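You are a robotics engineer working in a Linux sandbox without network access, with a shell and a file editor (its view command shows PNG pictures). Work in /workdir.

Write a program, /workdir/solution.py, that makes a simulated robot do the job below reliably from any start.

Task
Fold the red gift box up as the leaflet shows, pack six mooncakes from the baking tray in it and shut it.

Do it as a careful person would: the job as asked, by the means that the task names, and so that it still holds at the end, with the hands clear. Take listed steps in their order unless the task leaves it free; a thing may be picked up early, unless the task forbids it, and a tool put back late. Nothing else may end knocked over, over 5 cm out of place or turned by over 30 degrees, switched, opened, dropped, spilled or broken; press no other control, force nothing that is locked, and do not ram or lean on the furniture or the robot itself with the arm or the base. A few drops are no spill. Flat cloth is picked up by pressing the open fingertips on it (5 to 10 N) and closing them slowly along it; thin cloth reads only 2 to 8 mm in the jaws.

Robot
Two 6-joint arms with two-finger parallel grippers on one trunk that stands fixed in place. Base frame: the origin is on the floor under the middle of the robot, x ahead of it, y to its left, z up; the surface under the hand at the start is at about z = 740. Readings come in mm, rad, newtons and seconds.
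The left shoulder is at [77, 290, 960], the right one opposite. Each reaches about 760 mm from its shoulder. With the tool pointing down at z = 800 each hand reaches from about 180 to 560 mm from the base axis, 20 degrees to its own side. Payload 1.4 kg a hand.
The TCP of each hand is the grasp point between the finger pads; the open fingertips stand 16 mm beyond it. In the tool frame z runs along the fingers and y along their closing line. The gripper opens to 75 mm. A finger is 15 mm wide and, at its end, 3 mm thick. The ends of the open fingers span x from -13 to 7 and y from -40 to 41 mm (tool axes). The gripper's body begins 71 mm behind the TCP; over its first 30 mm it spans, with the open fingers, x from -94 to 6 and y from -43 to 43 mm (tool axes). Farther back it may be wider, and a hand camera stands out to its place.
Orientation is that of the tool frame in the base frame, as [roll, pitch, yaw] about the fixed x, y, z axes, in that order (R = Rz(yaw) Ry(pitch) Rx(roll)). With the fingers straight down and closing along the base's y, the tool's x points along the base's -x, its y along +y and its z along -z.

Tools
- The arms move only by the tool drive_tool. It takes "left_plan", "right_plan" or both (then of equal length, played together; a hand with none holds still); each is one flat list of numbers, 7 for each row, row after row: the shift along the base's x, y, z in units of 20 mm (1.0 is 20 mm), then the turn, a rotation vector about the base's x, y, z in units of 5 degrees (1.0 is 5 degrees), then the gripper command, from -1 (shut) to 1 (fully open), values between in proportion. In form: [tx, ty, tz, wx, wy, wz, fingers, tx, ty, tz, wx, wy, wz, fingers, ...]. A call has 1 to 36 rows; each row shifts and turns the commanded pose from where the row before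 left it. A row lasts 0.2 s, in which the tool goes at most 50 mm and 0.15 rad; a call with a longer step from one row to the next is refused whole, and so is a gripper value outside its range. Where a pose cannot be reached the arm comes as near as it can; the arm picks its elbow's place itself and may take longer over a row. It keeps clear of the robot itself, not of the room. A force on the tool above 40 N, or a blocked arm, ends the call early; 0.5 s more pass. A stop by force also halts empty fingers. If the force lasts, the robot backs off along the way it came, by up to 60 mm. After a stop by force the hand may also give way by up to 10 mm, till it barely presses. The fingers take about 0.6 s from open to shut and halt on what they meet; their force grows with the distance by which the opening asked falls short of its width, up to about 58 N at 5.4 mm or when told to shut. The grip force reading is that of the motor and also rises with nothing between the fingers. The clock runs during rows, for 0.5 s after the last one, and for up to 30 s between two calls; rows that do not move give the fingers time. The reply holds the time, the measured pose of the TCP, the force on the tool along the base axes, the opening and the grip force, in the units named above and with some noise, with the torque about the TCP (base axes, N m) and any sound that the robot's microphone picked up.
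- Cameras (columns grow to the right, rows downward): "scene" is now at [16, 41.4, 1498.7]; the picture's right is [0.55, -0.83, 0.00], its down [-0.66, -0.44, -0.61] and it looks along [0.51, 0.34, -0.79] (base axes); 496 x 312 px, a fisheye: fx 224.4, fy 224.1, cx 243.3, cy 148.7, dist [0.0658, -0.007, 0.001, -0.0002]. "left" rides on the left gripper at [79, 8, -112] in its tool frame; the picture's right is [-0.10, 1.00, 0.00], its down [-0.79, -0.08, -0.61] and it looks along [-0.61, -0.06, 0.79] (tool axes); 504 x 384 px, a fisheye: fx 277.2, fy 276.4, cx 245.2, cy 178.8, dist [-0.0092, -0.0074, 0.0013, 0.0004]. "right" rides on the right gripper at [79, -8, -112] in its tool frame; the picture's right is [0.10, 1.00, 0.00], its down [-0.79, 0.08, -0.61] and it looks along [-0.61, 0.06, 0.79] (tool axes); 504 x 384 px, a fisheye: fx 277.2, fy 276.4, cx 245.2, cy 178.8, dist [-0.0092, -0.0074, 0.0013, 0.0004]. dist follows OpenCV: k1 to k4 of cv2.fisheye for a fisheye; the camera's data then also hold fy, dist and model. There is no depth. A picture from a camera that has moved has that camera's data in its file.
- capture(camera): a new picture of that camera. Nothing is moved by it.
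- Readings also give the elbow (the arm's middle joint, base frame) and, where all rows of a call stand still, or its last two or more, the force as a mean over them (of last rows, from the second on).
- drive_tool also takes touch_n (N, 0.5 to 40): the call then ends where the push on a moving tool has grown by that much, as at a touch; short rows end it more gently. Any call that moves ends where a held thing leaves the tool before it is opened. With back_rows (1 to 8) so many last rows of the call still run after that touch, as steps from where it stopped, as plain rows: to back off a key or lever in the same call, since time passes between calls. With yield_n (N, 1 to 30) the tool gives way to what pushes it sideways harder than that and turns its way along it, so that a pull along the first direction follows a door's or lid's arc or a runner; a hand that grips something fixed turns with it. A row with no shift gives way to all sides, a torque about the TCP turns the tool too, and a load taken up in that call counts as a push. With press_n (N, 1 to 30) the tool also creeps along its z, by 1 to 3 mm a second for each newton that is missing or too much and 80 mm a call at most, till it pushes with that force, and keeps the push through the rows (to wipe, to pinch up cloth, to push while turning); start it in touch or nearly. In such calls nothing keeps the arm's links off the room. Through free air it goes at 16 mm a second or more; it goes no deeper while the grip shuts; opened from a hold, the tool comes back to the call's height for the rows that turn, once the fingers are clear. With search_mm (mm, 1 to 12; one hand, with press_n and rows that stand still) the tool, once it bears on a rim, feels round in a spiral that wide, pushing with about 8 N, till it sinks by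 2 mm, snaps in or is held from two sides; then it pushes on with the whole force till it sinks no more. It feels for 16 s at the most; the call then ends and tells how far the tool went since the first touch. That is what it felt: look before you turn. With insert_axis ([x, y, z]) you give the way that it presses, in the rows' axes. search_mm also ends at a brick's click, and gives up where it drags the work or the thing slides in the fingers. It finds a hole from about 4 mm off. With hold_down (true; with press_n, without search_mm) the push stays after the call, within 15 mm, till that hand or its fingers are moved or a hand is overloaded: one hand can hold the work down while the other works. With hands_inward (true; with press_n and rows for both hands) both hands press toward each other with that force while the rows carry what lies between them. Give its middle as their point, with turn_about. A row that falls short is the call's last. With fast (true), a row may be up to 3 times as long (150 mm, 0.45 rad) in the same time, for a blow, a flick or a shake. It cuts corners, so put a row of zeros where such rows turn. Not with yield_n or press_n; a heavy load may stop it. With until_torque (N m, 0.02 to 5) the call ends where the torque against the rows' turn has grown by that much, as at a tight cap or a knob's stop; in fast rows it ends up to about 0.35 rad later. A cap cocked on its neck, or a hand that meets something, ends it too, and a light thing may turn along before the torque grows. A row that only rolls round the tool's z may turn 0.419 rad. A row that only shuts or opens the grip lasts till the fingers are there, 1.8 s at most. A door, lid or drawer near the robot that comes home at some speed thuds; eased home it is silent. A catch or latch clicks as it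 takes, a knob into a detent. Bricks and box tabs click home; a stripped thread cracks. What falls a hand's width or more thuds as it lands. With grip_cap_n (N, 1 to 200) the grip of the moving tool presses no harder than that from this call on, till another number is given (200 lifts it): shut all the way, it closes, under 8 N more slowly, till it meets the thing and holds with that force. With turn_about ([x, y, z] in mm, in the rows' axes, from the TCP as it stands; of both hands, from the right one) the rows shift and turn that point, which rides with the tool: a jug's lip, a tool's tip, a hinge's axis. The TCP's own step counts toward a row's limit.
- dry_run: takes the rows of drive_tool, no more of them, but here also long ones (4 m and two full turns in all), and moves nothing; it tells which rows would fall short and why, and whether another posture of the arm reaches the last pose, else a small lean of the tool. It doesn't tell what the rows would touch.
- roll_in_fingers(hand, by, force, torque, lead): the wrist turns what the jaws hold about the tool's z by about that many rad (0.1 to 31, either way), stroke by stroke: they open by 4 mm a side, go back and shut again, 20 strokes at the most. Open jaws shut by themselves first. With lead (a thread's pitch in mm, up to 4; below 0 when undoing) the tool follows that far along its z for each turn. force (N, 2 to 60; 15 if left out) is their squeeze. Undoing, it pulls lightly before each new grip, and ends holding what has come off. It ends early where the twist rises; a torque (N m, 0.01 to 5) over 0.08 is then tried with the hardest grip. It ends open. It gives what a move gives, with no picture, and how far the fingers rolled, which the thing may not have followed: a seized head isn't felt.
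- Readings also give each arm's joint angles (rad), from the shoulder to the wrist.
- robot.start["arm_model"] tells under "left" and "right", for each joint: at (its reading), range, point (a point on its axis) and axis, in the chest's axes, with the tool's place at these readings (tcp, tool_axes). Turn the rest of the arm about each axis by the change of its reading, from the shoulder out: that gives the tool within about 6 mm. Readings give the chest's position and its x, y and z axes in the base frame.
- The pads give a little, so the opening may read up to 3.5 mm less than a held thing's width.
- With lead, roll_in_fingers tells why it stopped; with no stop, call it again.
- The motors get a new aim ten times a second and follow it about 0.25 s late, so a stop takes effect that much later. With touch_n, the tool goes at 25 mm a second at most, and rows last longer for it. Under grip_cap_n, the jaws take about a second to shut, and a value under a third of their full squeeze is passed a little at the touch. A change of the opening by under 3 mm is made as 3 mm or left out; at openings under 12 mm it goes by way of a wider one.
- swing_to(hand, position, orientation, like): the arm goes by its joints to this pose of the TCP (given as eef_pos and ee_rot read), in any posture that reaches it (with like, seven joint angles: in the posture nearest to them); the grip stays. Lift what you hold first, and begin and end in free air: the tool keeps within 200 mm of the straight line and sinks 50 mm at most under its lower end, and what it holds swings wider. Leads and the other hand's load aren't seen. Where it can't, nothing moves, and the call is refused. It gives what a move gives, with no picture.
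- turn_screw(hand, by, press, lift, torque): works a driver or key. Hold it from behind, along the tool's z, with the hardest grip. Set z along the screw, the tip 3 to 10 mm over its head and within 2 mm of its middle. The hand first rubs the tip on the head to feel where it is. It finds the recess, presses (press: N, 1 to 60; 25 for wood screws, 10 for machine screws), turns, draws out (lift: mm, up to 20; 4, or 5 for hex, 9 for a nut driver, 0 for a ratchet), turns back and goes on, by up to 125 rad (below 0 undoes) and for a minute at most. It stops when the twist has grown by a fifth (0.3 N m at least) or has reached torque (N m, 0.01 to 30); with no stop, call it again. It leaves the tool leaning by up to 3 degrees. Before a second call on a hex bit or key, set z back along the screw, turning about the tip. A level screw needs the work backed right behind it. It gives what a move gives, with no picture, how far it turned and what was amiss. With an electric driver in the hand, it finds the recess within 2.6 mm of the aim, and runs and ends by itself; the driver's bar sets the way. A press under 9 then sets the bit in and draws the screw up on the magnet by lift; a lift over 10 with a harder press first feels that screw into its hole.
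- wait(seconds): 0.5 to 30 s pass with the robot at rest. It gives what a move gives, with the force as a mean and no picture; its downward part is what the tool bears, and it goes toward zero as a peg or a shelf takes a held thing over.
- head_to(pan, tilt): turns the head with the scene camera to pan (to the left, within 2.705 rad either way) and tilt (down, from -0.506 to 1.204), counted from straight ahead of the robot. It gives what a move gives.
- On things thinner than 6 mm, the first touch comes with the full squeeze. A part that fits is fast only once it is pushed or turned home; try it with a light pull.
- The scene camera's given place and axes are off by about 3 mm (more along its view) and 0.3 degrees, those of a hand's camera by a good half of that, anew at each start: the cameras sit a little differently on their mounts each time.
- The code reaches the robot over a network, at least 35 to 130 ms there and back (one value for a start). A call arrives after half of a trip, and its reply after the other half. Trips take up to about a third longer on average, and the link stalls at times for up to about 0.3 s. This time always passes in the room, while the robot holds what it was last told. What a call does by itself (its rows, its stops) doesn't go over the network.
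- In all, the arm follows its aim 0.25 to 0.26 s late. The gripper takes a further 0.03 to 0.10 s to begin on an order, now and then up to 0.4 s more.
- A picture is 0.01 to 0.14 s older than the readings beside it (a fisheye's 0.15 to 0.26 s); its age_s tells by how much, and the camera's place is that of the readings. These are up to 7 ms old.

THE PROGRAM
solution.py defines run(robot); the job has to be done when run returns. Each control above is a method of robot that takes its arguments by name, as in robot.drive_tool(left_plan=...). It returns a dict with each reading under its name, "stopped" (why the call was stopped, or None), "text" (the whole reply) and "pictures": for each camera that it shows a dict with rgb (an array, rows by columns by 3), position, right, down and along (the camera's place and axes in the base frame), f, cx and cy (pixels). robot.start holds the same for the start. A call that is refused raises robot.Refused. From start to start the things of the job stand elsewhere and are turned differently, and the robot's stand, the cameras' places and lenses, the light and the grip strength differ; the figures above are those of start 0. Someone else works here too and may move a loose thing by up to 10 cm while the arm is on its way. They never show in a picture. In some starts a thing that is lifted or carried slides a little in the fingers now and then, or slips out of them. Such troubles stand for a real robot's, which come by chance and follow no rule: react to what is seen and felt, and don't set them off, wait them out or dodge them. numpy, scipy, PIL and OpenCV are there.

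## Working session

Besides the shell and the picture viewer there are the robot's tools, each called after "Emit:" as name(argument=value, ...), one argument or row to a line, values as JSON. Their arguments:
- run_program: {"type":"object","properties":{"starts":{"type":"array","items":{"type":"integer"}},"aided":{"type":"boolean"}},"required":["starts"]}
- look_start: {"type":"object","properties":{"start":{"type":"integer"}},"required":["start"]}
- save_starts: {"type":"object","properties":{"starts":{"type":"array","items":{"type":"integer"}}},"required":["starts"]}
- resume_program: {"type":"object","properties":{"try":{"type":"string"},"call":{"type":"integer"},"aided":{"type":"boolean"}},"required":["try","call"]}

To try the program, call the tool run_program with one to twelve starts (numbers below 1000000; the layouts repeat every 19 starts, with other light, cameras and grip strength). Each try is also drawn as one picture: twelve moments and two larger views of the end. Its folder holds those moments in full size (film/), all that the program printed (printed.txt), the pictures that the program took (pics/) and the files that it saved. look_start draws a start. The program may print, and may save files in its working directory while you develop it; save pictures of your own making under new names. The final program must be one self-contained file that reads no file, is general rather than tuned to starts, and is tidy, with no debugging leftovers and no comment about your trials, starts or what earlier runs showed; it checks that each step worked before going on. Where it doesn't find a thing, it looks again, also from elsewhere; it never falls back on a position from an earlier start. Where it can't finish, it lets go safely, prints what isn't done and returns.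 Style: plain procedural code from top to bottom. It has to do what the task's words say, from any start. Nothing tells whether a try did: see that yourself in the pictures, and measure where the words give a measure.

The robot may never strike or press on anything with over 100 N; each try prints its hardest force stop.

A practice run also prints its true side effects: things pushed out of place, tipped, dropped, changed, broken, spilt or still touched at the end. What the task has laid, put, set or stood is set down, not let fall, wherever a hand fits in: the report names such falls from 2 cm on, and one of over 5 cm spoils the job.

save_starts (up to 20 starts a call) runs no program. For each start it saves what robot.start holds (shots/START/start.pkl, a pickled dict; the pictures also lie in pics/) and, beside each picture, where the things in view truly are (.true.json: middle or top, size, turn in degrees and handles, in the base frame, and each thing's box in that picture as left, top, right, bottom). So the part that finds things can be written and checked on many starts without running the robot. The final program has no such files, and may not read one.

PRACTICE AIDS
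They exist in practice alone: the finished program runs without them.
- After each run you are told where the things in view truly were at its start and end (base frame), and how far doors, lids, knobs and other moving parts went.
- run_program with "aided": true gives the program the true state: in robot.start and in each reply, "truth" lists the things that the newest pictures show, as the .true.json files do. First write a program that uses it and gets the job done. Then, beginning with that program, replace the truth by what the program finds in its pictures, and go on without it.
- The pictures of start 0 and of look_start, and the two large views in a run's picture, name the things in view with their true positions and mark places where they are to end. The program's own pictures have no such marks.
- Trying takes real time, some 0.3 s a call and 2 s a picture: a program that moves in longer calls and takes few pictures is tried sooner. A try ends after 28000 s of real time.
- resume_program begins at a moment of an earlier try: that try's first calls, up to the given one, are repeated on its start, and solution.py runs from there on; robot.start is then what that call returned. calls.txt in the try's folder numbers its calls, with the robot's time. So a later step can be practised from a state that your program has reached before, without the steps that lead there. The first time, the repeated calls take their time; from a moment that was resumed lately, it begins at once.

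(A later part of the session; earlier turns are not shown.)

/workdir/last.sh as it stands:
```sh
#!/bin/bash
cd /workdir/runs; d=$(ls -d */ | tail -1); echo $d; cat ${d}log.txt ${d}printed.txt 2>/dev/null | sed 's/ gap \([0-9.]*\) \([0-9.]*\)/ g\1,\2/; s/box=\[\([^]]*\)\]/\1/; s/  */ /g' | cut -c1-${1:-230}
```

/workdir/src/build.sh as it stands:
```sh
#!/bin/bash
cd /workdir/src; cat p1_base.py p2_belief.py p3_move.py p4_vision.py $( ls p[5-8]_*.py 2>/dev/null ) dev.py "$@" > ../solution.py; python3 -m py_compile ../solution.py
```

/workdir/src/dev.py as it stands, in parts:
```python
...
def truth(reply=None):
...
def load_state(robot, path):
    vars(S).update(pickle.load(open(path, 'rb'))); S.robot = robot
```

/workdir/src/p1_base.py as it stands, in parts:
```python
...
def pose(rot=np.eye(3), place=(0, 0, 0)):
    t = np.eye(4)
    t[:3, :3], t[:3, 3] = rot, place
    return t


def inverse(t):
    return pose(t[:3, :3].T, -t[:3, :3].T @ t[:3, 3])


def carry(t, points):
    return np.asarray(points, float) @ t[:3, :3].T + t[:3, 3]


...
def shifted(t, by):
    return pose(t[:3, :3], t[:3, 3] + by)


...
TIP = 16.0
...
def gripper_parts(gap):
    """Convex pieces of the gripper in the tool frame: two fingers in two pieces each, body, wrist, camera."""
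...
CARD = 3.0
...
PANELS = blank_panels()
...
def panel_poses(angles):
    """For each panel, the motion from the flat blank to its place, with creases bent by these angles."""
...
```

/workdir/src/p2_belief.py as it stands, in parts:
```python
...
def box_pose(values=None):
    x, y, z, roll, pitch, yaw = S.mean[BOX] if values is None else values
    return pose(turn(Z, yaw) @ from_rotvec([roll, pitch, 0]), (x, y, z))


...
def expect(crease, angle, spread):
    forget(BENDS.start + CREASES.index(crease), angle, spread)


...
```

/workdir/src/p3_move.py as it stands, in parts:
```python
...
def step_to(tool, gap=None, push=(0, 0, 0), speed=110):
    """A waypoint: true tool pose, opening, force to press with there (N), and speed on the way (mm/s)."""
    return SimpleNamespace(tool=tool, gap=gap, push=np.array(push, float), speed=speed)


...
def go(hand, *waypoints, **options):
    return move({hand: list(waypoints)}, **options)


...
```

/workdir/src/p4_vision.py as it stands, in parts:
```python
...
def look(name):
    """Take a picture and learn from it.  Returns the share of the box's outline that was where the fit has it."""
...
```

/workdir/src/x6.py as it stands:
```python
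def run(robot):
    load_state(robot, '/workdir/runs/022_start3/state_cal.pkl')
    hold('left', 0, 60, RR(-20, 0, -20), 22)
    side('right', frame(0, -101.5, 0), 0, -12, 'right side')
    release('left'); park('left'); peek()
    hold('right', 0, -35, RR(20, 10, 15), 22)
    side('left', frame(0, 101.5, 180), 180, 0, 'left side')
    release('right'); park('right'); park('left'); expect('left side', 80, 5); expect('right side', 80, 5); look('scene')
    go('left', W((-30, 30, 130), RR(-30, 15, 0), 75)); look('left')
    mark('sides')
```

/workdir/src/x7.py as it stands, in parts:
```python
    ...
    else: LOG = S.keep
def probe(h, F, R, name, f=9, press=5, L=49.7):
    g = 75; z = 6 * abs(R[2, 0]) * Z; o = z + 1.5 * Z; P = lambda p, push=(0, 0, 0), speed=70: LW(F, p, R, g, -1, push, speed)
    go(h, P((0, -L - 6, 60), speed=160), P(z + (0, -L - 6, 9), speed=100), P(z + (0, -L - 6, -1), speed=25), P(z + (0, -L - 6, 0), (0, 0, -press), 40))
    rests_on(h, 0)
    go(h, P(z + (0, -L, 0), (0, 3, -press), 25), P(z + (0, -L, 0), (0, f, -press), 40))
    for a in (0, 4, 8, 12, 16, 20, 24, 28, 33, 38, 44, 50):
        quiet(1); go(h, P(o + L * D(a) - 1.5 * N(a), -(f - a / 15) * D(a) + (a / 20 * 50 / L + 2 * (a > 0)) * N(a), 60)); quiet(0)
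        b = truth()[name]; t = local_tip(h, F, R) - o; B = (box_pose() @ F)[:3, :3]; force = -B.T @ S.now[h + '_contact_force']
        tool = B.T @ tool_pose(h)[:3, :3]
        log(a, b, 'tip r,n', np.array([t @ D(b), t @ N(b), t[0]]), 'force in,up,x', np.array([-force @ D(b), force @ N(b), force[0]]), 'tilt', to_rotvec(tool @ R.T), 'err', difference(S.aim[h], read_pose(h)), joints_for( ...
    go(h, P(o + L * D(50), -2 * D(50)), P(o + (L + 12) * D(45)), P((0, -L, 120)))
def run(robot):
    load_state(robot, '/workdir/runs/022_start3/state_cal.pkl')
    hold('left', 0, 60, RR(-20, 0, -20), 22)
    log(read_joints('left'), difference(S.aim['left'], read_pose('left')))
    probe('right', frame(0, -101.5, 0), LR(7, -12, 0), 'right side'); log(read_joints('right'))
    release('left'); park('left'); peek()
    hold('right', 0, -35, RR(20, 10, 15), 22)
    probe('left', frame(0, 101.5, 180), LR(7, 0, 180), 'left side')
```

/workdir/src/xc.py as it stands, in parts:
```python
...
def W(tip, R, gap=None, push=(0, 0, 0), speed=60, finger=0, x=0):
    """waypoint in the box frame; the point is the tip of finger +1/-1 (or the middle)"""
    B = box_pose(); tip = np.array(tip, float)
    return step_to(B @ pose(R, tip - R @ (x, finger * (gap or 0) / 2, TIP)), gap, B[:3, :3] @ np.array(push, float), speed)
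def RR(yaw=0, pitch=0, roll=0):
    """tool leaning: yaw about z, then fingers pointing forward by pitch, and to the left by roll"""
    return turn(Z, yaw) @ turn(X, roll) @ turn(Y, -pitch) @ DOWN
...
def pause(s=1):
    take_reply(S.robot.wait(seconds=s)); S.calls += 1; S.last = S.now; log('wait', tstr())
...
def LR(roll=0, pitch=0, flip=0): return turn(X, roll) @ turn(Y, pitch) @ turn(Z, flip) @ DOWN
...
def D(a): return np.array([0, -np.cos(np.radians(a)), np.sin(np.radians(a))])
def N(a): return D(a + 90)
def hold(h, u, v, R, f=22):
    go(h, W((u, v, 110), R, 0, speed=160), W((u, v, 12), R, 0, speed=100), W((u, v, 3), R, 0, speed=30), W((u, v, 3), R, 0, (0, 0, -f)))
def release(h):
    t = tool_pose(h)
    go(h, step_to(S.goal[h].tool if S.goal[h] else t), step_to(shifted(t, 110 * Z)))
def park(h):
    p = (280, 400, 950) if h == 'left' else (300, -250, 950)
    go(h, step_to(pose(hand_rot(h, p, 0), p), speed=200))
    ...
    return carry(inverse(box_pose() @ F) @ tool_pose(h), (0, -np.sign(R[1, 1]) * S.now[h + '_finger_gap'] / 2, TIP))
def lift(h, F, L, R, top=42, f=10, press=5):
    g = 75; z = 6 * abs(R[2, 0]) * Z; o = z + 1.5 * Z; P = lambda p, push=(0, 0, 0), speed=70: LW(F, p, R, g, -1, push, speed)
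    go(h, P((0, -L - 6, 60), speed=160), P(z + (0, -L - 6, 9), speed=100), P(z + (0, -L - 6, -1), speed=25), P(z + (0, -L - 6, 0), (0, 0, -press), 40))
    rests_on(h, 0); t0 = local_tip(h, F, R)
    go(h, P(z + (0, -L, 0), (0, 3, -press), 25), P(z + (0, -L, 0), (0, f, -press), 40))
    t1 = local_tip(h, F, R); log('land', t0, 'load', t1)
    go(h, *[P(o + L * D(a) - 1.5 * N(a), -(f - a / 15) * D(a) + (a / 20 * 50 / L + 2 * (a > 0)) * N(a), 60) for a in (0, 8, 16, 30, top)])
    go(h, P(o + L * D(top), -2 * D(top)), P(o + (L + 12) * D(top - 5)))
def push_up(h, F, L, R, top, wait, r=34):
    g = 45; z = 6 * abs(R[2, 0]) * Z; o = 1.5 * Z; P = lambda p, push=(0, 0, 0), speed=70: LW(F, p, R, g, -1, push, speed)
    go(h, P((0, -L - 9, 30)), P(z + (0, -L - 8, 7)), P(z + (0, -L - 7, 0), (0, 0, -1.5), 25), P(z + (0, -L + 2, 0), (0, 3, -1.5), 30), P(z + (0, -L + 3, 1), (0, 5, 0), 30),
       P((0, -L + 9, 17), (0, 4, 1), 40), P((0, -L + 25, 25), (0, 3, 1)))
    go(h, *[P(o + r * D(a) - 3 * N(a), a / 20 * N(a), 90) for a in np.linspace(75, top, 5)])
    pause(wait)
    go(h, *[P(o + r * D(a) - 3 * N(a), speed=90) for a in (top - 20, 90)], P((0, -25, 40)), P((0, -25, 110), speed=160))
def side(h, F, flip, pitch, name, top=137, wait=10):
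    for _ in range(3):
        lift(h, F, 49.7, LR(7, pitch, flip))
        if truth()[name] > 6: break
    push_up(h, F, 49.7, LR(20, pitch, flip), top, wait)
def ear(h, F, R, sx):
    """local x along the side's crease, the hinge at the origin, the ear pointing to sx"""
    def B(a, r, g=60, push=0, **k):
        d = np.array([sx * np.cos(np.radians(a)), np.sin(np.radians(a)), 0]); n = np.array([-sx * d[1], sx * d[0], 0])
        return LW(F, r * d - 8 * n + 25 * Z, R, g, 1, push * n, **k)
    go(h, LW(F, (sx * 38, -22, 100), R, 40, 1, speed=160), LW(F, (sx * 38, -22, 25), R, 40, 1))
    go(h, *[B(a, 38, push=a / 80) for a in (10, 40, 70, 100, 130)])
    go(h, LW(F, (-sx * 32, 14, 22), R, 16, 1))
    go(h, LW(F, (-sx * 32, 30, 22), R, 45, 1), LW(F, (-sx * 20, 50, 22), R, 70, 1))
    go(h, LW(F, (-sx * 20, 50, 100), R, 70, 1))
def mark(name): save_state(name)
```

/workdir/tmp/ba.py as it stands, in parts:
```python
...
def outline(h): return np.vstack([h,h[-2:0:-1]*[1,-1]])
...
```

```bash
cd /workdir; ./last.sh 200
```

```text
029_start3/
#19 t=41 l tip [-1.1 61. 4.1] e [-1.1 1. 1.1] F [-1.8 0.3 26.1] g0.0,38.9 | 357 171 741 8 0 
[ 3.4 36.9 114.2 32.7 71.9 -5.7] [ -1.5 18.6 -42. 6. -1.7 -2.7]
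#20 t=45 r tip [ -1.4 -124.1 3.8] e [-1.4 -4.1 -2. ] F [1.9 1. 4.2] g74.7,0.0 | 357 171 741 8 0 
#21 t=46 r tip [ -2.8 -111.8 5.8] e [-2.8 2.2 -0. ] F [ -4.3 -12.4 5.4] g75.1,0.1 | 357 171 741 8 0 
0 0.0 tip r,n [48.4 -1.2 -2.7] force in,up,x [11.6 -0.9 4.3] tilt [-0. 0.7 -0.1] err [ 1.1 59.3 24.3 12.4 -2.2 3.1] [ 2.1 -0.4 -1.7 -8.7 -6.3 1.5] 
4 1.5 tip r,n [48.6 -1.7 -2.7] force in,up,x [ 3.5 3.4 -3.3] tilt [ 0.1 0.4 -0.1] err [ 2.1 60. 38.8 13.2 -2.7 3.1] [ 2. -2.2 -1.6 -8.1 -6.4 1.6] 
8 3.6 tip r,n [48.9 -2.2 -2.9] force in,up,x [ 5.7 3.2 -1.5] tilt [ 0. 0.5 -0.1] err [ 5.6 63.3 45.3 13.7 -3.3 3.1] [ 2. -2.3 -2.7 -7.6 -6.3 1.5] 
12 5.4 tip r,n [48.7 -2. -2.8] force in,up,x [6.9 3.5 0.1] tilt [ 0.1 0.6 -0.1] err [ 4.6 61.7 44.5 13.2 -3.2 3. ] [ 2.1 -2.3 -2.7 -7.1 -6. 1.5] 
16 8.0 tip r,n [48.5 -2.2 -2.4] force in,up,x [6.8 3.2 1.3] tilt [ 0. 0.8 -0.1] err [ 2.8 60.5 43.7 12.8 -3.2 3. ] [ 2.2 -2.5 -2.3 -7. -5.7 1.6] 
20 9.3 tip r,n [48.2 -1.9 -2.2] force in,up,x [7.2 4.1 0. ] tilt [-0. 0.7 0. ] err [ 1.3 59.4 43.3 12.5 -2.9 2.9] [ 2.3 -2.5 -2.3 -6.5 -5.6 1.7] 
24 12.6 tip r,n [48.4 -2.1 -2.1] force in,up,x [7.2 6. 1. ] tilt [-0.3 0.6 -0.1] err [-0.6 59.2 42.2 12.3 -2.5 2.7] [ 2.4 -2.4 -2.4 -6.3 -5.7 2. ] 
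28 15.8 tip r,n [47.8 -1.8 -2. ] force in,up,x [7.4 5.6 1.3] tilt [-0.8 0.3 0.3] err [-1.3 57.9 41.1 12.4 -1.9 2.3] [ 2.2 -2.4 -2.3 -6.1 -6.1 2.3] 
33 0.3 tip r,n [ 6.7 23.1 -1.2] force in,up,x [-0. 0.6 -0.4] tilt [ 5. -1.4 1.8] err [0. 0. 0. 0. 0. 0.] [0. 0. 0. 0. 0. 0.] stopped in row 1 (right hand): the arm was blocked; the commanded pose is n
38 0.3 tip r,n [-11.7 37.9 8.1] force in,up,x [1.8 1.1 1.1] tilt [ 9.4 -2.7 2.3] err [ 1.9 3.7 11.6 1.2 -0.6 -0. ] [-0. -1.1 -0.3 0.1 -0.3 0.2] 
44 0.3 tip r,n [-12.1 39.7 7.1] force in,up,x [-0.6 1.4 -1.3] tilt [ 9.5 -2.4 2.2] err [-1. 0.5 5.2 -0.1 -0.1 -0.1] [ 0.2 -0.5 -0.3 0.8 0.2 0.2] 
50 0.3 tip r,n [-16.8 46.2 10.6] force in,up,x [2.8 0.6 3.1] tilt [ 9.9 -3. 2.2] err [-3.5 -2. -6.1 -1.4 0.8 -0.1] [ 0.3 0.9 -0.7 1.3 0.4 0.2] 
#34 t=59 r tip [ -0.9 -110.7 121.2] e [-0.9 3.3 -3.3] F [ 0.3 0.5 -2.4] g75.1,0.0 | 357 171 742 8 0 
[47.7 42.2 68.6 52.3 91.4 35.5]
#35 t=61 l tip [ 1.4 61.3 108.9] e [ 3.8 1.9 -6. ] F [ 0.2 0.2 -2. ] g0.0,39.5 | 357 171 742 8 0 
#36 t=63 l tip [-39.2 240.2 186.8] e [ 4.2 2.7 -7.2] F [ 0.3 -0.2 -1.8] g0.0,39.5 | 357 171 742 8 0 
peek 357 171 742 8 0
#38 t=66 r tip [ -0.2 -33.2 5.8] e [-0.2 1.8 2.8] F [-1.7 0.7 22.5] g0.0,37.2 | 357 171 741 8 0 
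#39 t=69 l tip [ 6.6 125.8 3.7] e [ 6.6 5.8 -0.9] F [ 1.4 -0.3 8.7] g74.7,0.1 | 357 171 741 8 0 
#40 t=71 l tip [ 5.8 123.3 3.6] e [ 5.8 9.3 -1. ] F [2.4 9.8 8.7] g75.1,0.6 | 357 171 741 8 0 
0 0.0 tip r,n [50.6 -0.6 -5.9] force in,up,x [ 8.2 -3.7 3.8] tilt [-1.2 1.1 -1. ] err [ -1.9 -39.8 7.5 -11.1 0.3 1.6] [ 1.3 -0.3 0.7 -0.6 -11.1 3.1] 
4 0.1 tip r,n [50.5 -0.6 -5.7] force in,up,x [7.8 2.5 2.6] tilt [-1.1 1. -0.9] err [ 0.6 -38.9 15.7 -11.1 -0.4 1.6] [ 1.1 -1.8 0.4 0.5 -11.1 3. ] 
8 2.8 tip r,n [50.4 -0.5 -5.8] force in,up,x [6.7 2.9 2.7] tilt [-1. 1.1 -0.8] err [ 0.2 -38.4 15.8 -10.8 -0.2 1.5] [ 1.2 -1.7 0.3 0.8 -10.7 3. ] 
12 5.2 tip r,n [50.4 -0.7 -5.5] force in,up,x [6.3 4. 2.7] tilt [-1. 1.1 -0.8] err [ 0.3 -37.8 16.6 -10.6 -0.2 1.5] [ 1.2 -1.9 0.2 1. -10.5 3. ] 
16 6.8 tip r,n [50.4 -0.6 -5.2] force in,up,x [6.5 5.4 0.1] tilt [-1. 1.1 -0.7] err [ 4.3 -37.5 19. -10.3 -0.7 1.5] [ 1.3 -2. -0.5 1.3 -10.3 3. ] 
20 10.3 tip r,n [50.2 -0.7 -5.6] force in,up,x [ 7. 5. -0.2] tilt [-0.9 0.9 -0.4] err [ 7.3 -37.9 20.2 -10.1 -1.4 1. ] [ 1.5 -2.2 -0.7 1. -10. 2.8] 
24 13.8 tip r,n [50.1 -0.9 -5.7] force in,up,x [ 6.8 5.6 -0.1] tilt [-0.8 1. -0.5] err [ 6.6 -39. 19.9 -9.7 -1.2 0.8] [ 1.9 -2.1 -0.8 1.2 -9.7 3. ] 
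28 17.0 tip r,n [50.3 -0.8 -5.8] force in,up,x [ 6.7 6.2 -2.4] tilt [-1.2 1.1 -0.7] err [ 7. -39. 20.1 -9.9 -1.2 0.9] [ 1.8 -2.1 -1. 1.2 -9.8 3.1] 
33 21.7 tip r,n [49.9 -0.7 -5.9] force in,up,x [ 7.2 7.1 -0.6] tilt [-1.6 1.2 -0.9] err [ 7. -38.4 19.7 -10.1 -1.1 1.1] [ 1.6 -2. -1. 1.2 -10. 3. ] 
38 26.0 tip r,n [49.9 -0.8 -6. ] force in,up,x [ 6.1 6.1 -0.7] tilt [-1.6 1.2 -0.9] err [ 6.9 -38.5 19.4 -9.8 -1.2 1.1] [ 1.7 -1.9 -1. 1.1 -9.7 3.1] 
44 6.8 tip r,n [12.5 27.4 -6.3] force in,up,x [-0.9 3. 0.5] tilt [ 4.8 1.2 -1.3] err [ 2.6 -9.3 11.8 -3.8 -0.2 1.4] [-0.4 -1.3 -0.6 1.2 -3.7 1.2] 
50 6.8 tip r,n [10.4 30. -9.1] force in,up,x [-0. 1.6 -0.5] tilt [ 5.5 1.8 -1.2] err [ 0.9 -4.7 11.1 -1.8 0.1 0.9] [-0.2 -1.3 -0.7 1.9 -1.8 0.9] 
#53 t=82 l tip [ 5.4 116.2 117.5] e [ 5.4 2.3 -7.1] F [-0.4 -0.5 -2.2] g75.1,0.0 | 357 171 741 8 0 ls=7 
```

```bash
cd /workdir/src; python3 - <<'E'
s=open('x7.py').read()
s=s.replace("f=9, press=5","f=13, press=6").replace("(0, 4, 8, 12, 16, 20, 24, 28, 33, 38, 44, 50)","(0, 8, 16, 24, 33, 42, 50)").replace("-(f - a / 15) * D(a) + (a / 20 * 50 / L + 2 * (a > 0)) * N(a)","-f * D(a) + min(a / 4, 4.5) * N(a)")
s=s.replace("RR(-20, 0, -20), 22)","RR(-20, 0, -20), 22, (0, -5))").replace("RR(20, 10, 15), 22)","RR(20, 10, 15), 22, (0, 5))")
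open('x7.py','w').write(s)
s=open('xc.py').read()
s=s.replace("def hold(h, u, v, R, f=22):","def hold(h, u, v, R, f=22, side=(0, 0)):").replace("W((u, v, 3), R, 0, (0, 0, -f)))","W((u, v, 3), R, 0, (0, 0, -f)), W((u, v, 3), R, 0, (*side, -f)))")
open('xc.py','w').write(s)
E
./build.sh xc.py x7.py
```

```text
(no output)
```

Emit:
resume_program(
  try="022_start3",
  call=18,
  aided=true,
)

```text
start 3: the program ran to its end; ended at 74 s after 25 calls; force stops 0; side effects: giftbox is still touched; giftbox left side is still touched; picture: runs/030_start3/film.png
truly, at the start (base frame, mm): red gift box middle [357.0, 171.0, 741.0], turned -82.0 degrees; mooncake middle [305.0, -79.0, 756.0], turned 96.0 degrees; red gift box inside top [359.0, 171.0, 743.0], turned -82.0 degrees; mooncake middle [394.0, -149.0, 756.0], turned 147.0 degrees; mooncake middle [464.0, -61.0, 756.0], turned 164.0 degrees; mooncake middle [473.0, -140.0, 756.0], turned -179.0 degrees; mooncake middle [385.0, -70.0, 756.0], turned 130.0 degrees; mooncake middle [314.0, -158.0, 756.0], turned 113.0 degrees; red gift box front wall middle [257.0, 156.0, 741.0], turned to -0.0 degrees (shut 90.0, open 0.0); red gift box wall top middle [229.0, 152.0, 741.0], turned to -0.0 degrees (shut 90.0, open 0.0); red gift box inner wall middle [202.0, 148.0, 741.0], turned to -0.0 degrees (shut 90.0, open 0.0); red gift box right front ear middle [274.0, 31.0, 741.0], turned to -0.0 degrees (shut 90.0, open 0.0); red gift box right side middle [375.0, 46.0, 741.0], turned to 0.0 degrees (shut 90.0, open 0.0); red gift box back wall middle [457.0, 186.0, 741.0], turned to -0.0 degrees (shut 90.0, open 0.0); red gift box left front ear middle [237.0, 281.0, 741.0], turned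 to -0.0 degrees (shut 90.0, open 0.0); red gift box left side middle [339.0, 296.0, 741.0], turned to 0.0 degrees (shut 90.0, open 0.0)
truly, at the end (base frame, mm): red gift box middle [357.0, 171.0, 741.0], turned -82.0 degrees; mooncake middle [305.0, -79.0, 756.0], turned 96.0 degrees; red gift box inside top [359.0, 171.0, 743.0], turned -82.0 degrees; mooncake middle [394.0, -149.0, 756.0], turned 147.0 degrees; mooncake middle [464.0, -61.0, 756.0], turned 164.0 degrees; mooncake middle [473.0, -140.0, 756.0], turned -179.0 degrees; mooncake middle [385.0, -70.0, 756.0], turned 130.0 degrees; red gift box left side middle [339.0, 296.0, 743.0], turned to 4.6 degrees (shut 90.0, open 0.0); red gift box right side middle [375.0, 46.0, 746.0], turned to 10.6 degrees (shut 90.0, open 0.0); red gift box left back ear middle [438.0, 310.0, 743.0], turned to 0.0 degrees (shut 90.0, open 0.0); red gift box left front ear middle [237.0, 281.0, 743.0], turned to 0.0 degrees (shut 90.0, open 0.0); red gift box back wall middle [457.0, 186.0, 741.0], turned to 0.0 degrees (shut 90.0, open 0.0); red gift box front wall middle [257.0, 156.0, 742.0], turned to 0.0 degrees (shut 90.0, open 0.0); red gift box right back ear middle [475.0, 61.0, 746.0], turned to 0.0 degrees (shut 90.0, open 0.0); red gift box right front ear middle [274.0, 32.0, 746.0], turned to 0.0 degrees (shut 90.0, open 0.0); red gift box wall top middle [229.0, 152.0, 742.0], turned to -0.0 degrees (shut 90.0, open 0.0)
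truly, parts that move: red gift box front wall turns from 90 (shut) to 0 (open) degrees: -0 at the start, -0 to -0 on the way, 0 at the end; red gift box wall top turns from 90 (shut) to 0 (open) degrees: -0 at the start, -0 to -0 on the way, -0 at the end; red gift box inner wall turns from 90 (shut) to 0 (open) degrees: -0 at the start, -0 to -0 on the way, -0 at the end; red gift box right front ear turns from 90 (shut) to 0 (open) degrees: -0 at the start, -0 to -0 on the way, 0 at the end; red gift box right side turns from 90 (shut) to 0 (open) degrees: 0 at the start, 0 to 32.6 on the way, 10.6 at the end; red gift box back wall turns from 90 (shut) to 0 (open) degrees: -0 at the start, -0 to -0 on the way, 0 at the end; red gift box left front ear turns from 90 (shut) to 0 (open) degrees: -0 at the start, -0 to -0 on the way, 0 at the end; red gift box left side turns from 90 (shut) to 0 (open) degrees: 0 at the start, 0 to 4.6 on the way, 4.6 at the end
```

```bash
cd /workdir; ./last.sh 200
```

```text
030_start3/
#19 t=42 l tip [-1.9 60. 4.3] e [-1.9 -0. 1.3] F [ 0. 5.7 25.5] g0.0,38.9 | 357 171 741 8 0 
[ 3.6 36.9 114. 32.8 71.4 -5.6] [ 5.7 -1. -39. 1.1 -3.2 -2.1]
#20 t=45 r tip [ -1. -123.1 4. ] e [-1. -3.1 -1.8] F [0.7 0.5 5.4] g74.7,0.0 | 357 171 741 8 0 
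#21 t=47 r tip [ -1. -112.9 5.6] e [-1. 1.1 -0.2] F [ -3.2 -15.5 7.5] g75.1,0.0 | 357 171 741 8 0 
0 1.1 tip r,n [49.9 -1.7 -1.6] force in,up,x [18.4 -1.7 6. ] tilt [-0. 0.4 -0.1] err [-4.1 86.3 40.1 18.1 -2.4 4.9] [ 3.3 -0.5 -2.8 -12.2 -9.6 2.7] 
8 2.6 tip r,n [50.2 -1.4 -1.1] force in,up,x [11.9 3.4 0.6] tilt [-0.2 0.5 -0. ] err [-3.3 90.1 58.7 19.5 -3.3 5.1] [ 3.4 -2.6 -2.7 -11.9 -9.8 2.9] 
16 6.8 tip r,n [50.3 -1.5 -0.8] force in,up,x [11.6 6. 0.9] tilt [-0.3 0.6 0.1] err [-6. 94.1 63.6 20.3 -3.3 5.3] [ 3.7 -2.9 -3. -12. -10.1 3.2] 
24 12.2 tip r,n [49.9 -1.9 -0.4] force in,up,x [ 9.5 4.5 -4. ] tilt [-0.8 0.4 0.3] err [-10.9 93.7 59.8 20.1 -2. 4.8] [ 3.9 -2.7 -2.7 -11.7 -10.4 4.1] 
33 14.9 tip r,n [49.2 -2.2 -0.9] force in,up,x [12.7 6.6 -0.4] tilt [-1.5 0.1 0.3] err [-13.7 88.8 53.2 18.9 -0.6 4.4] [ 3.7 -2.2 -3. -10.1 -10.6 4.1] 
42 20.8 tip r,n [48.8 -1.7 -0.8] force in,up,x [12.2 5.9 0.4] tilt [-1.7 0.1 0.2] err [-18.1 82.7 41.7 17. 0.7 4.1] [ 3.7 -1.2 -3. -8.8 -10.4 4. ] 
50 32.6 tip r,n [48.2 -1.7 -0.8] force in,up,x [11.8 6.6 1.3] tilt [-1.5 0.5 0.5] err [-20.7 73.7 26.2 14.7 1.3 3.3] [ 3.7 -0.2 -2. -8.6 -9.3 4.1] 
#29 t=55 r tip [ -2.5 -111.7 122. ] e [-2.5 2.3 -2.6] F [-3.2 -1.8 -1.8] g75.1,0.2 | 357 171 741 8 0 rs=11 
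[48.2 42.1 68.5 52.9 92.5 35.8]
#30 t=57 l tip [ -5.1 60.6 114.6] e [-3.1 0.5 0.3] F [ 0.4 0.8 -3.1] g0.0,38.0 | 357 171 742 8 0 rs=11 
#31 t=59 l tip [-44.2 237.9 193.4] e [-0.8 0.3 -0.6] F [ 2.1 0.4 -1.5] g0.0,39.2 | 357 171 742 8 0 rs=11 
peek 357 171 742 8 0 rs=11
#33 t=63 r tip [ -1.3 -31.4 6. ] e [-1.3 3.6 3. ] F [-1. -6.3 24.5] g0.0,36.8 | 357 171 741 8 0 rs=11 
#34 t=66 l tip [ -0.3 120.5 5. ] e [-0.3 0.5 0.5] F [ 1.8 -0.4 6.3] g74.7,0.1 | 357 171 741 8 0 rs=11 
#35 t=68 l tip [ -0.5 115.2 5. ] e [-0.5 1.3 0.4] F [ 2.2 11.2 10. ] g75.1,0.4 | 357 171 741 8 0 rs=11 
0 -0.0 tip r,n [50.8 -0.8 0.7] force in,up,x [11.2 -5.4 1.4] tilt [-0.6 -0.2 0.7] err [ 7.5 -51.7 6.9 -13.4 -1.8 -0.7] [ 2.6 0.4 0.1 -2.9 -13.4 2.2] 
8 4.3 tip r,n [50.5 -0.6 -0.2] force in,up,x [11.5 4.3 2.2] tilt [-0.4 0.1 0.4] err [ 13.7 -52.8 19.3 -13.4 -2.9 -0.6] [ 2.7 -1.4 -0.9 -1.2 -13.4 2.6] 
16 4.4 tip r,n [46. -0.4 0.2] force in,up,x [11.9 4.3 1.2] tilt [ 0.7 -0.1 0.4] err [0. 0. 0. 0. 0. 0.] [0. 0. 0. 0. 0. 0.] 
24 4.4 tip r,n [46. -0.4 0.2] force in,up,x [11.9 4. 0.9] tilt [ 0.7 -0.1 0.4] err [0. 0. 0. 0. 0. 0.] [0. 0. 0. 0. 0. 0.] 
33 4.5 tip r,n [46. -0.4 0.1] force in,up,x [12.3 3.8 0.7] tilt [ 0.7 -0.1 0.3] err [0. 0. 0. 0. 0. 0.] [0. 0. 0. 0. 0. 0.] 
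42 4.5 tip r,n [45.9 -0.4 0.1] force in,up,x [11.5 3.9 0.5] tilt [ 0.7 -0.1 0.3] err [0. 0. 0. 0. 0. 0.] [0. 0. 0. 0. 0. 0.] 
50 4.6 tip r,n [45.9 -0.4 0. ] force in,up,x [11.8 3. 1.6] tilt [ 0.7 -0.1 0.3] err [0. 0. 0. 0. 0. 0.] [0. 0. 0. 0. 0. 0.] 
#43 t=74 l tip [ 0.1 110.1 9.9] e 0 F [ 0.3 12.5 -3. ] g75.1,0.1 | 357 171 741 8 0 ls=5 rs=11 ['left hand out of reach, approached as far as the arm can: row 1 (row 1: the arm would meet the other arm
```

```bash
cd /workdir/src; python3 - <<'E'
s=open('xc.py').read()
s=s.replace("top=42, f=10, press=5):\n    g = 75;","top=55, f=13, press=6, t=5.5):\n    g = 34;").replace("-(f - a / 15) * D(a) + (a / 20 * 50 / L + 2 * (a > 0)) * N(a), 60) for a in (0, 8, 16, 30, top)","-f * D(a) + min(a / 16, 1) * t * N(a), 50) for a in (0, 8, 16, 30, 42, top)")
s=s.replace("lift(h, F, 49.7, LR(7, pitch, flip))","lift(h, F, 49.7, LR(9, pitch, flip))")
s=s.replace("P(z + (0, -L + 3, 1), (0, 5, 0), 30),\n       P((0, -L + 9, 17), (0, 4, 1), 40), P((0, -L + 25, 25), (0, 3, 1)))","P(z + (0, -L + 3, 1), (0, 6, 0), 30),\n       P((0, -L + 9, 17), (0, 7, 2), 40), P((0, -L + 25, 25), (0, 6, 2)))").replace("a / 20 * N(a), 90)","(4.5 + a / 70) * N(a), 90)")
open('xc.py','w').write(s)
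s=open('x6.py').read()
s=s.replace("hold('left', 0, 60, RR(-20, 0, -20), 22)","hold('left', 0, 70, RR(-20, 0, -15), 22, (0, -4))").replace("hold('right', 0, -35, RR(20, 10, 15), 22)","hold('right', 0, -65, RR(10, 10, 10), 22, (0, 4))")
open('x6.py','w').write(s)
E
./build.sh xc.py x6.py
```

```text
(no output)
```

Emit:
resume_program(
  try="022_start3",
  call=18,
  aided=true,
)

```text
start 3: the program ran to its end; ended at 113 s after 27 calls; force stops 0; side effects: none; picture: runs/031_start3/film.png
truly, at the start (base frame, mm): red gift box middle [357.0, 171.0, 741.0], turned -82.0 degrees; mooncake middle [305.0, -79.0, 756.0], turned 96.0 degrees; red gift box inside top [359.0, 171.0, 743.0], turned -82.0 degrees; mooncake middle [394.0, -149.0, 756.0], turned 147.0 degrees; mooncake middle [464.0, -61.0, 756.0], turned 164.0 degrees; mooncake middle [473.0, -140.0, 756.0], turned -179.0 degrees; mooncake middle [385.0, -70.0, 756.0], turned 130.0 degrees; mooncake middle [314.0, -158.0, 756.0], turned 113.0 degrees; red gift box front wall middle [257.0, 156.0, 741.0], turned to -0.0 degrees (shut 90.0, open 0.0); red gift box wall top middle [229.0, 152.0, 741.0], turned to -0.0 degrees (shut 90.0, open 0.0); red gift box inner wall middle [202.0, 148.0, 741.0], turned to -0.0 degrees (shut 90.0, open 0.0); red gift box right front ear middle [274.0, 31.0, 741.0], turned to -0.0 degrees (shut 90.0, open 0.0); red gift box right side middle [375.0, 46.0, 741.0], turned to 0.0 degrees (shut 90.0, open 0.0); red gift box back wall middle [457.0, 186.0, 741.0], turned to -0.0 degrees (shut 90.0, open 0.0); red gift box left front ear middle [237.0, 281.0, 741.0], turned to -0.0 degrees (shut 90.0, open 0.0); red gift box left side middle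 [339.0, 296.0, 741.0], turned to 0.0 degrees (shut 90.0, open 0.0)
truly, at the end (base frame, mm): red gift box middle [357.0, 170.0, 742.0], turned -82.0 degrees; mooncake middle [305.0, -79.0, 756.0], turned 96.0 degrees; red gift box inside top [359.0, 170.0, 743.0], turned -82.0 degrees; mooncake middle [394.0, -149.0, 756.0], turned 147.0 degrees; mooncake middle [464.0, -61.0, 756.0], turned 164.0 degrees; mooncake middle [473.0, -140.0, 756.0], turned -179.0 degrees; mooncake middle [385.0, -70.0, 756.0], turned 130.0 degrees; mooncake middle [314.0, -158.0, 756.0], turned 113.0 degrees; red gift box left side middle [342.0, 274.0, 766.0], turned to 80.1 degrees (shut 90.0, open 0.0); red gift box left front ear middle [240.0, 260.0, 766.0], turned to -1.2 degrees (shut 90.0, open 0.0); red gift box front wall middle [257.0, 155.0, 742.0], turned to 0.0 degrees (shut 90.0, open 0.0); red gift box wall top middle [229.0, 151.0, 742.0], turned to -0.0 degrees (shut 90.0, open 0.0); red gift box right side middle [372.0, 65.0, 766.0], turned to 80.3 degrees (shut 90.0, open 0.0); red gift box inner wall middle [202.0, 147.0, 741.0], turned to -0.0 degrees (shut 90.0, open 0.0); red gift box left back ear middle [442.0, 289.0, 766.0], turned to -1.2 degrees (shut 90.0, open 0.0); red gift box right front ear middle [271.0, 50.0, 766.0], turned to -1.1 degrees (shut 90.0, open 0.0)
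truly, parts that move: red gift box front wall turns from 90 (shut) to 0 (open) degrees: -0 at the start, -0 to -0 on the way, 0 at the end; red gift box wall top turns from 90 (shut) to 0 (open) degrees: -0 at the start, -0 to -0 on the way, -0 at the end; red gift box inner wall turns from 90 (shut) to 0 (open) degrees: -0 at the start, -0 to -0 on the way, -0 at the end; red gift box right front ear turns from 90 (shut) to 0 (open) degrees: -0 at the start, -2.9 to -0 on the way, -1.1 at the end; red gift box right side turns from 90 (shut) to 0 (open) degrees: 0 at the start, 0 to 135.9 on the way, 80.3 at the end; red gift box back wall turns from 90 (shut) to 0 (open) degrees: -0 at the start, -0 to -0 on the way, 0 at the end; red gift box left front ear turns from 90 (shut) to 0 (open) degrees: -0 at the start, -2.3 to -0 on the way, -1.2 at the end; red gift box left side turns from 90 (shut) to 0 (open) degrees: 0 at the start, 0 to 135.5 on the way, 80.1 at the end
```

```bash
cd /workdir; ./last.sh 160; ls runs/031*/
```

```text
031_start3/
#19 t=41 l tip [-2.1 69.4 4.4] e [-2.1 -0.6 1.4] F [ 0.3 5.2 28.2] g0.0,38.5 | 357 171 741 8 0 
#20 t=45 r tip [ -1.7 -144.2 1.7] e [-1.7 -3.8 -2.2] F [1.1 0.2 7. ] g33.7,0.0 | 357 171 741 8 0 
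#21 t=46 r tip [ 1.2 -132.9 4. ] e [1.2 1.5 0.1] F [ -3.7 -15.2 5.3] g34.8,5.5 | 357 171 741 8 0 
land [ -1.6 -58.7 0.8] load [ 1.1 -48.6 1.2]
#22 t=49 r tip [ 1.1 -126.5 26.9] e [ 1.1 -12. -18.3] F [ -1.4 -14.8 3.2] g34.8,6.0 | 357 171 741 8 0 rs=30 
#23 t=50 r tip [ -4. -121.7 53.3] e [-4. 2.6 0.7] F [-0.9 0.5 -0.7] g33.7,0.0 | 357 171 741 8 0 rs=9 
#24 t=54 r tip [ -1.3 -120.4 25.8] e [ -1.3 -15.3 -6.8] F [ -2.7 -10.8 -0.5] g45.5,4.0 | 357 171 741 8 0 rs=30 
#25 t=55 r tip [ -0.4 -51.1 40.7] e [-0.4 6.4 6.1] F [-1. -2.7 6.6] g44.8,0.2 | 357 171 741 8 0 rs=135 rfe=-1 rbe=-1 
wait 357 171 741 8 0 rs=136 rfe=-3 rbe=-3
#27 t=68 r tip [ -1.3 -105.7 112.4] e [-1.3 -0.3 -5.3] F [ 0.9 0.5 -1.7] g44.8,0.0 | 357 171 741 8 0 rs=80 rfe=-1 rbe=-1 
#28 t=70 l tip [ -4.2 68.9 113.1] e [-2.1 -0.4 -1.4] F [-0.6 -0.4 -2. ] g0.0,38.9 | 357 171 742 8 0 rs=80 rfe=-1 rbe=-1 
#29 t=72 l tip [-45.1 236.5 192.7] e [-1.7 -1.1 -1.3] F [ 2.4 0.3 -0.6] g0.0,38.6 | 357 171 742 8 0 rs=80 rfe=-1 rbe=-1 
peek 357 171 742 8 0 rs=80 rfe=-1 rbe=-1
#31 t=76 r tip [ -1.8 -62.6 5.5] e [-1.8 2.4 2.5] F [-0.9 -3.7 24.7] g0.0,41.0 | 357 171 741 8 0 rs=80 rbe=-1 rfe=-1 
#32 t=79 l tip [ -0.4 141.5 3.2] e [-0.4 1.1 0.5] F [-0.5 0.4 7.5] g34.0,0.0 | 357 171 741 8 0 rs=80 rbe=-1 rfe=-1 
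#33 t=81 l tip [ -1. 134.4 3.4] e [-1. -0. 0.8] F [-2.3 14.6 7.6] g35.1,5.7 | 357 171 741 8 0 rs=80 rbe=-1 rfe=-1 
land [ 0.4 -56.8 0.4] load [ 1.1 -50.2 0.7]
#34 t=83 l tip [ 0.1 119.8 37.3] e [ 0.1 5.3 -6.7] F [-0.8 12.3 3.3] g35.1,5.7 | 357 170 741 8 0 ls=44 rs=80 rbe=-1 rfe=-1 
#35 t=84 l tip [ -1.3 126.1 49.2] e [-1.3 1.7 -2.2] F [ 0.6 -0.8 -2.5] g34.0,0.0 | 357 170 741 8 0 rs=80 ls=18 rbe=-1 rfe=-1 
#36 t=88 l tip [-1. 97. 37.1] e [-1. -8.1 4.4] F [ 1.1 5.2 -2. ] g45.1,1.6 | 357 170 741 8 0 ls=63 rs=80 rbe=-1 rfe=-1 
#37 t=90 l tip [-0.8 59.1 31.7] e [-0.8 1.6 -2.9] F [0.5 4.2 6.4] g45.1,0.1 | 357 170 741 8 0 ls=135 rs=80 lbe=0 rbe=-1 lfe=0 rfe=-1 
wait 357 170 741 8 0 ls=136 rs=80 lbe=-2 rbe=-1 lfe=-2 rfe=-1
#39 t=102 l tip [ 0. 106.4 114.9] e [ 0. 1.1 -2.8] F [-1. -0.7 -2.2] g44.8,0.0 | 357 170 741 8 0 rs=80 ls=80 rbe=-1 rfe=-1 lbe=-1 lfe=-1 
#40 t=105 r tip [ -1.1 -64.1 112.6] e [ 1. -0.8 -3. ] F [-2.7 -3.4 -0.7] g0.0,40.8 | 357 170 742 8 0 ls=80 rs=80 lbe=-1 lfe=-1 rbe=-1 rfe=-1 
#41 t=108 r tip [-116.6 -409.3 193.1] e [-0.9 -0.7 -0.9] F [3.2 1.1 0.3] g0.0,40.5 | 357 170 742 8 0 ls=80 lbe=-1 lfe=-1 
#42 t=109 l tip [-44.1 239.5 192.2] e [-0.6 1.9 -1.8] F [ 0.4 -1.3 -2. ] g44.8,0.0 | 357 170 742 8 0 ls=80 lfe=-1 lbe=-1 
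#43 look scene n=260 ok=0.96 chi=1 box [356.6 170.8 8.1] cam [ 0.1 -0. 0. -0. 0. 0. ] ls=84 rs=81 | 357 170 742 8 0 ls=80 lfe=-1 lbe=-1
#44 t=113 l tip [-31.7 32.6 127.5] e [-1.7 2.6 -2.5] F [0.1 0.8 1.3] g74.7,0.0 | 357 170 742 8 0 ls=80 lfe=-1 rs=80 lbe=-1 rfe=-1 
#45 look left n=155 ok=0.99 chi=3 box [357.2 170.1 8.1] cam [ 0.7 -0.7 0.6 -0. 0.1 0.2] ls=83 rs=82 | 357 170 742 8 0 ls=80 lfe=-1 rs=80 lbe=-1 rfe=-1
STATE sides after call 45
calls.txt
film
film.png
log.txt
pics
printed.txt
solution.py
state_sides.pkl
v043_scene.jpg
v045_left.jpg
```

View /workdir/runs/031_start3/v043_scene.jpg

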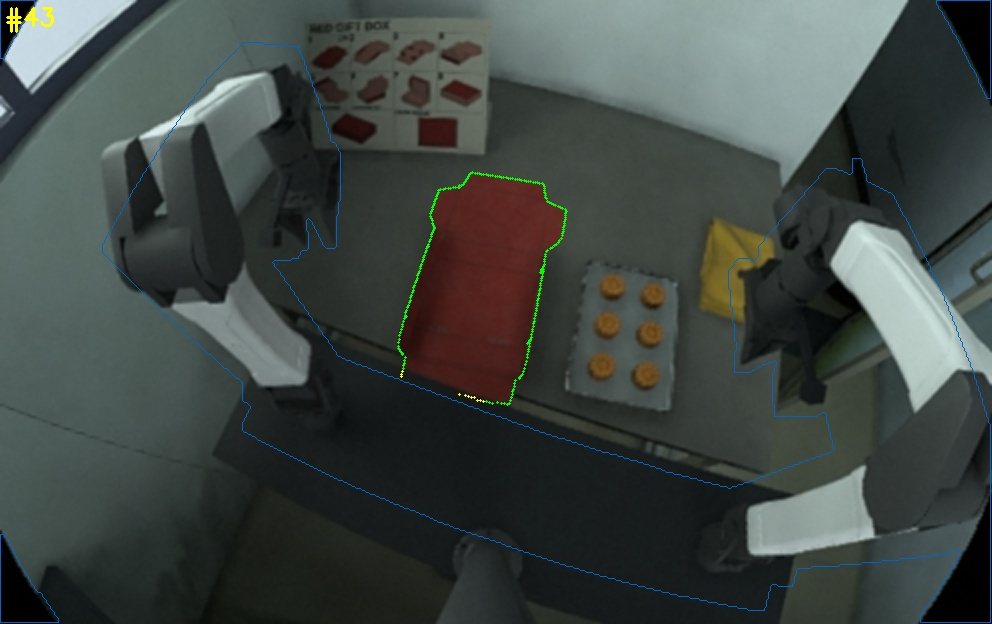

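View /workdir/runs/031_start3/v045_left.jpg

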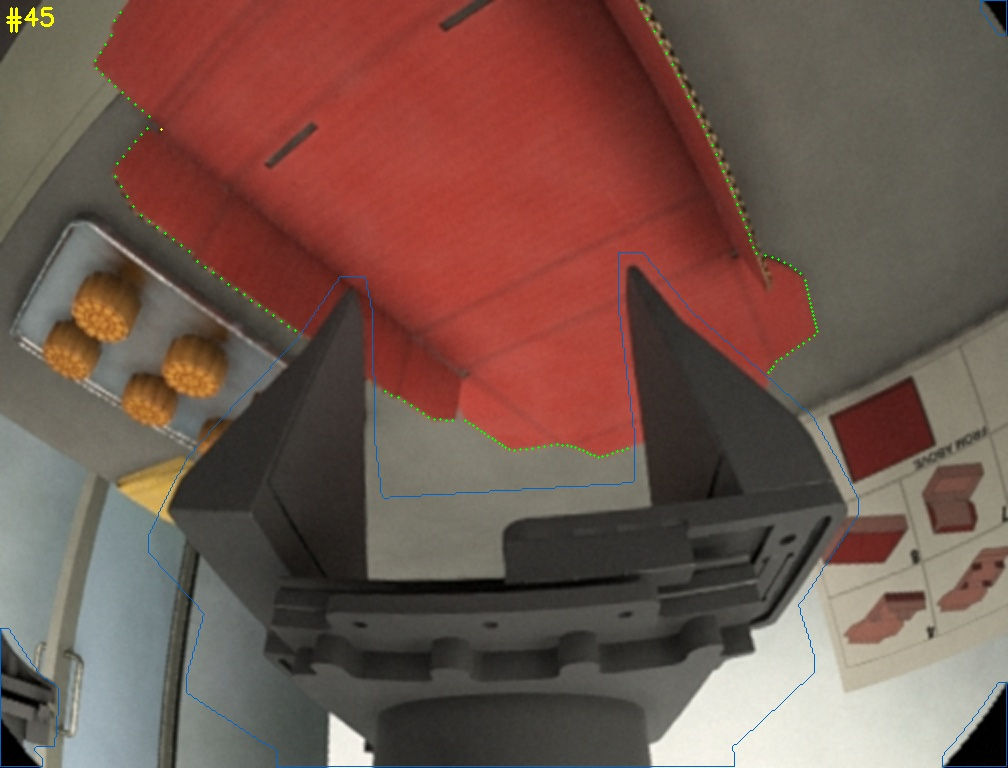

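```bash
cd /workdir/src; python3 - <<'E'
s=open('xc.py').read()
a=s.index('def ear('); b=s.index('def mark(')
s=s[:a]+'''def finger_points(gap):
    t = np.linspace(0, 1, 7)[:, None, None]
    parts = gripper_parts(gap)[:4]
    return np.vstack([(p[:4] * (1 - t) + p[4:8] * t).reshape(-1, 3) for p in parts])
def touching(R, gap, panel, angles, spot, force=0, speed=70, finger=0, off=0, top=False):
    """waypoint (box-frame R) whose fingers just touch the outer face of a panel, the tip over the spot"""
    P = panel_poses(angles)[panel]; n = P[:3, 2] * (-1 if top else 1)
    tool = pose(R, carry(P, (*spot, CARD * top)) - R @ (0, finger * gap / 2, TIP))
    local = carry(inverse(P) @ tool, finger_points(gap))
    if finger: local = local[finger_points(gap)[:, 1] * finger > 0]
    inside = [cv2.pointPolygonTest(PANELS[panel].outline.astype(np.float32), (float(p[0]), float(p[1])), True) > -2 for p in local]
    depth = (CARD - local[inside, 2] if top else local[inside, 2]).max()
    B = box_pose()
    return step_to(B @ shifted(tool, -n * (depth + off)), gap, B[:3, :3] @ n * force, speed)
def up(w, dz, speed=160): return step_to(shifted(w.tool, dz * Z), w.gap, speed=speed)
def ear(h, s, e, R, top, wait=0):
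    side = 'left' if s > 0 else 'right'; name = f"{side} {'front' if e < 0 else 'back'} ear"
    T = lambda a, f=0, **k: touching(R, 0, name, {side + ' side': 80, name: a}, (e * (73.3 + 38), s * 132), f, **k)
    go(h, up(T(0, off=12), 70), T(0, off=12, speed=100), *[T(a, 2 * (a > 0), speed=90) for a in np.linspace(0, top, 8)])
    if wait: pause(wait)
    go(h, T(top - 25), T(top * .55 - 10, off=6), up(T(top * .55 - 10, off=6), 70))
'''+s[b:]
open('xc.py','w').write(s)
E
cat > x6.py <<'E'
def run(robot):
    load_state(robot, '/workdir/runs/031_start3/state_sides.pkl')
    go('left', W((0, 120, 150), RR(-20, 0, -10), 0))
    hold('right', 0, -60, RR(10, 10, 10), 15)
    ear('left', 1, -1, RR(-20, 0, -5), 140); ear('left', 1, 1, RR(-20, 0, -5), 165)
    release('right'); go('right', W((0, -120, 150), RR(10, 10, 10), 0))
    hold('left', 0, 60, RR(-20, 0, -15), 15)
    ear('right', -1, -1, RR(10, 10, 10), 140); ear('right', -1, 1, RR(10, 15, 12), 150, 10)
    release('left'); park('right'); park('left')
    for k, v in truth().items():
        if k != 'box': expect(k, v, 3)
    look('scene')
    go('left', W((-10, 0, 130), RR(-30, 5, 0), 75)); look('left')
    mark('ears')
E
./build.sh xc.py x6.py
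```

```text
(no output)
```

Emit:
resume_program(
  try="031_start3",
  call=45,
  aided=true,
)

```text
start 3: the program crashed; ended at 148 s after 11 calls; force stops 0; side effects: giftbox is still touched; picture: runs/032_start3/film.png
truly, at the start (base frame, mm): red gift box middle [357.0, 171.0, 741.0], turned -82.0 degrees; mooncake middle [305.0, -79.0, 756.0], turned 96.0 degrees; red gift box inside top [359.0, 171.0, 743.0], turned -82.0 degrees; mooncake middle [394.0, -149.0, 756.0], turned 147.0 degrees; mooncake middle [464.0, -61.0, 756.0], turned 164.0 degrees; mooncake middle [473.0, -140.0, 756.0], turned -179.0 degrees; mooncake middle [385.0, -70.0, 756.0], turned 130.0 degrees; mooncake middle [314.0, -158.0, 756.0], turned 113.0 degrees; red gift box front wall middle [257.0, 156.0, 741.0], turned to -0.0 degrees (shut 90.0, open 0.0); red gift box wall top middle [229.0, 152.0, 741.0], turned to -0.0 degrees (shut 90.0, open 0.0); red gift box inner wall middle [202.0, 148.0, 741.0], turned to -0.0 degrees (shut 90.0, open 0.0); red gift box right front ear middle [274.0, 31.0, 741.0], turned to -0.0 degrees (shut 90.0, open 0.0); red gift box right side middle [375.0, 46.0, 741.0], turned to 0.0 degrees (shut 90.0, open 0.0); red gift box back wall middle [457.0, 186.0, 741.0], turned to -0.0 degrees (shut 90.0, open 0.0); red gift box left front ear middle [237.0, 281.0, 741.0], turned to -0.0 degrees (shut 90.0, open 0.0); red gift box left side middle [339.0, 296.0, 741.0], turned to 0.0 degrees (shut 90.0, open 0.0)
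truly, at the end (base frame, mm): red gift box middle [357.0, 168.0, 741.0], turned -80.0 degrees; mooncake middle [305.0, -79.0, 756.0], turned 96.0 degrees; red gift box inside top [358.0, 169.0, 743.0], turned -80.0 degrees; mooncake middle [394.0, -149.0, 756.0], turned 147.0 degrees; mooncake middle [464.0, -61.0, 756.0], turned 164.0 degrees; mooncake middle [473.0, -140.0, 756.0], turned -179.0 degrees; mooncake middle [385.0, -70.0, 756.0], turned 130.0 degrees; mooncake middle [314.0, -158.0, 756.0], turned 113.0 degrees; red gift box left side middle [337.0, 276.0, 765.0], turned to 71.3 degrees (shut 90.0, open 0.0); red gift box left back ear middle [417.0, 264.0, 773.0], turned to 83.0 degrees (shut 90.0, open 0.0); red gift box right front ear middle [275.0, 46.0, 766.0], turned to 0.9 degrees (shut 90.0, open 0.0); red gift box back wall middle [456.0, 187.0, 742.0], turned to 0.0 degrees (shut 90.0, open 0.0); red gift box left front ear middle [236.0, 257.0, 765.0], turned to 0.5 degrees (shut 90.0, open 0.0); red gift box front wall middle [257.0, 150.0, 742.0], turned to 0.0 degrees (shut 90.0, open 0.0); red gift box right side middle [376.0, 64.0, 766.0], turned to 80.4 degrees (shut 90.0, open 0.0); red gift box wall top middle [230.0, 145.0, 742.0], turned to -0.1 degrees (shut 90.0, open 0.0)
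truly, parts that move: red gift box front wall turns from 90 (shut) to 0 (open) degrees: -0 at the start, -0 to -0 on the way, 0 at the end; red gift box wall top turns from 90 (shut) to 0 (open) degrees: -0 at the start, -0.1 to -0 on the way, -0.1 at the end; red gift box inner wall turns from 90 (shut) to 0 (open) degrees: -0 at the start, -0 to -0 on the way, -0 at the end; red gift box right front ear turns from 90 (shut) to 0 (open) degrees: -0 at the start, -2.9 to 12.5 on the way, 0.9 at the end; red gift box right side turns from 90 (shut) to 0 (open) degrees: 0 at the start, 0 to 135.9 on the way, 80.4 at the end; red gift box back wall turns from 90 (shut) to 0 (open) degrees: -0 at the start, -0 to -0 on the way, 0 at the end; red gift box left front ear turns from 90 (shut) to 0 (open) degrees: -0 at the start, -2.3 to 10.6 on the way, 0.5 at the end; red gift box left side turns from 90 (shut) to 0 (open) degrees: 0 at the start, 0 to 135.5 on the way, 71.3 at the end
Traceback (most recent call last):
  File "solution.py", line 873, in run
    ear('right', -1, -1, RR(10, 10, 10), 140); ear('right', -1, 1, RR(10, 15, 12), 150, 10)
                                               ~~~^^^^^^^^^^^^^^^^^^^^^^^^^^^^^^^^^^^^^^^^^
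  File "solution.py", line 862, in ear
    go(h, up(T(0, off=12), 70), T(0, off=12, speed=100), *[T(a, 2 * (a > 0), speed=90) for a in np.linspace(0, top, 8)])
    ~~^^^^^^^^^^^^^^^^^^^^^^^^^^^^^^^^^^^^^^^^^^^^^^^^^^^^^^^^^^^^^^^^^^^^^^^^^^^^^^^^^^^^^^^^^^^^^^^^^^^^^^^^^^^^^^^^^^
  File "solution.py", line 428, in go
    return move({hand: list(waypoints)}, **options)
  File "solution.py", line 421, in move
    rows = {hand: rows_through(hand, path, counts) for hand, path in paths.items()}
                  ~~~~~~~~~~~~^^^^^^^^^^^^^^^^^^^^
  File "solution.py", line 374, in rows_through
    raise Failed(f"the {hand} hand cannot reach {np.round(point.tool[:3, 3])} {q}")
<run_path>.Failed: the right hand cannot reach [474.  93. 790.] [42.1 81.9 13.  63.2 85.6 21.8]
```

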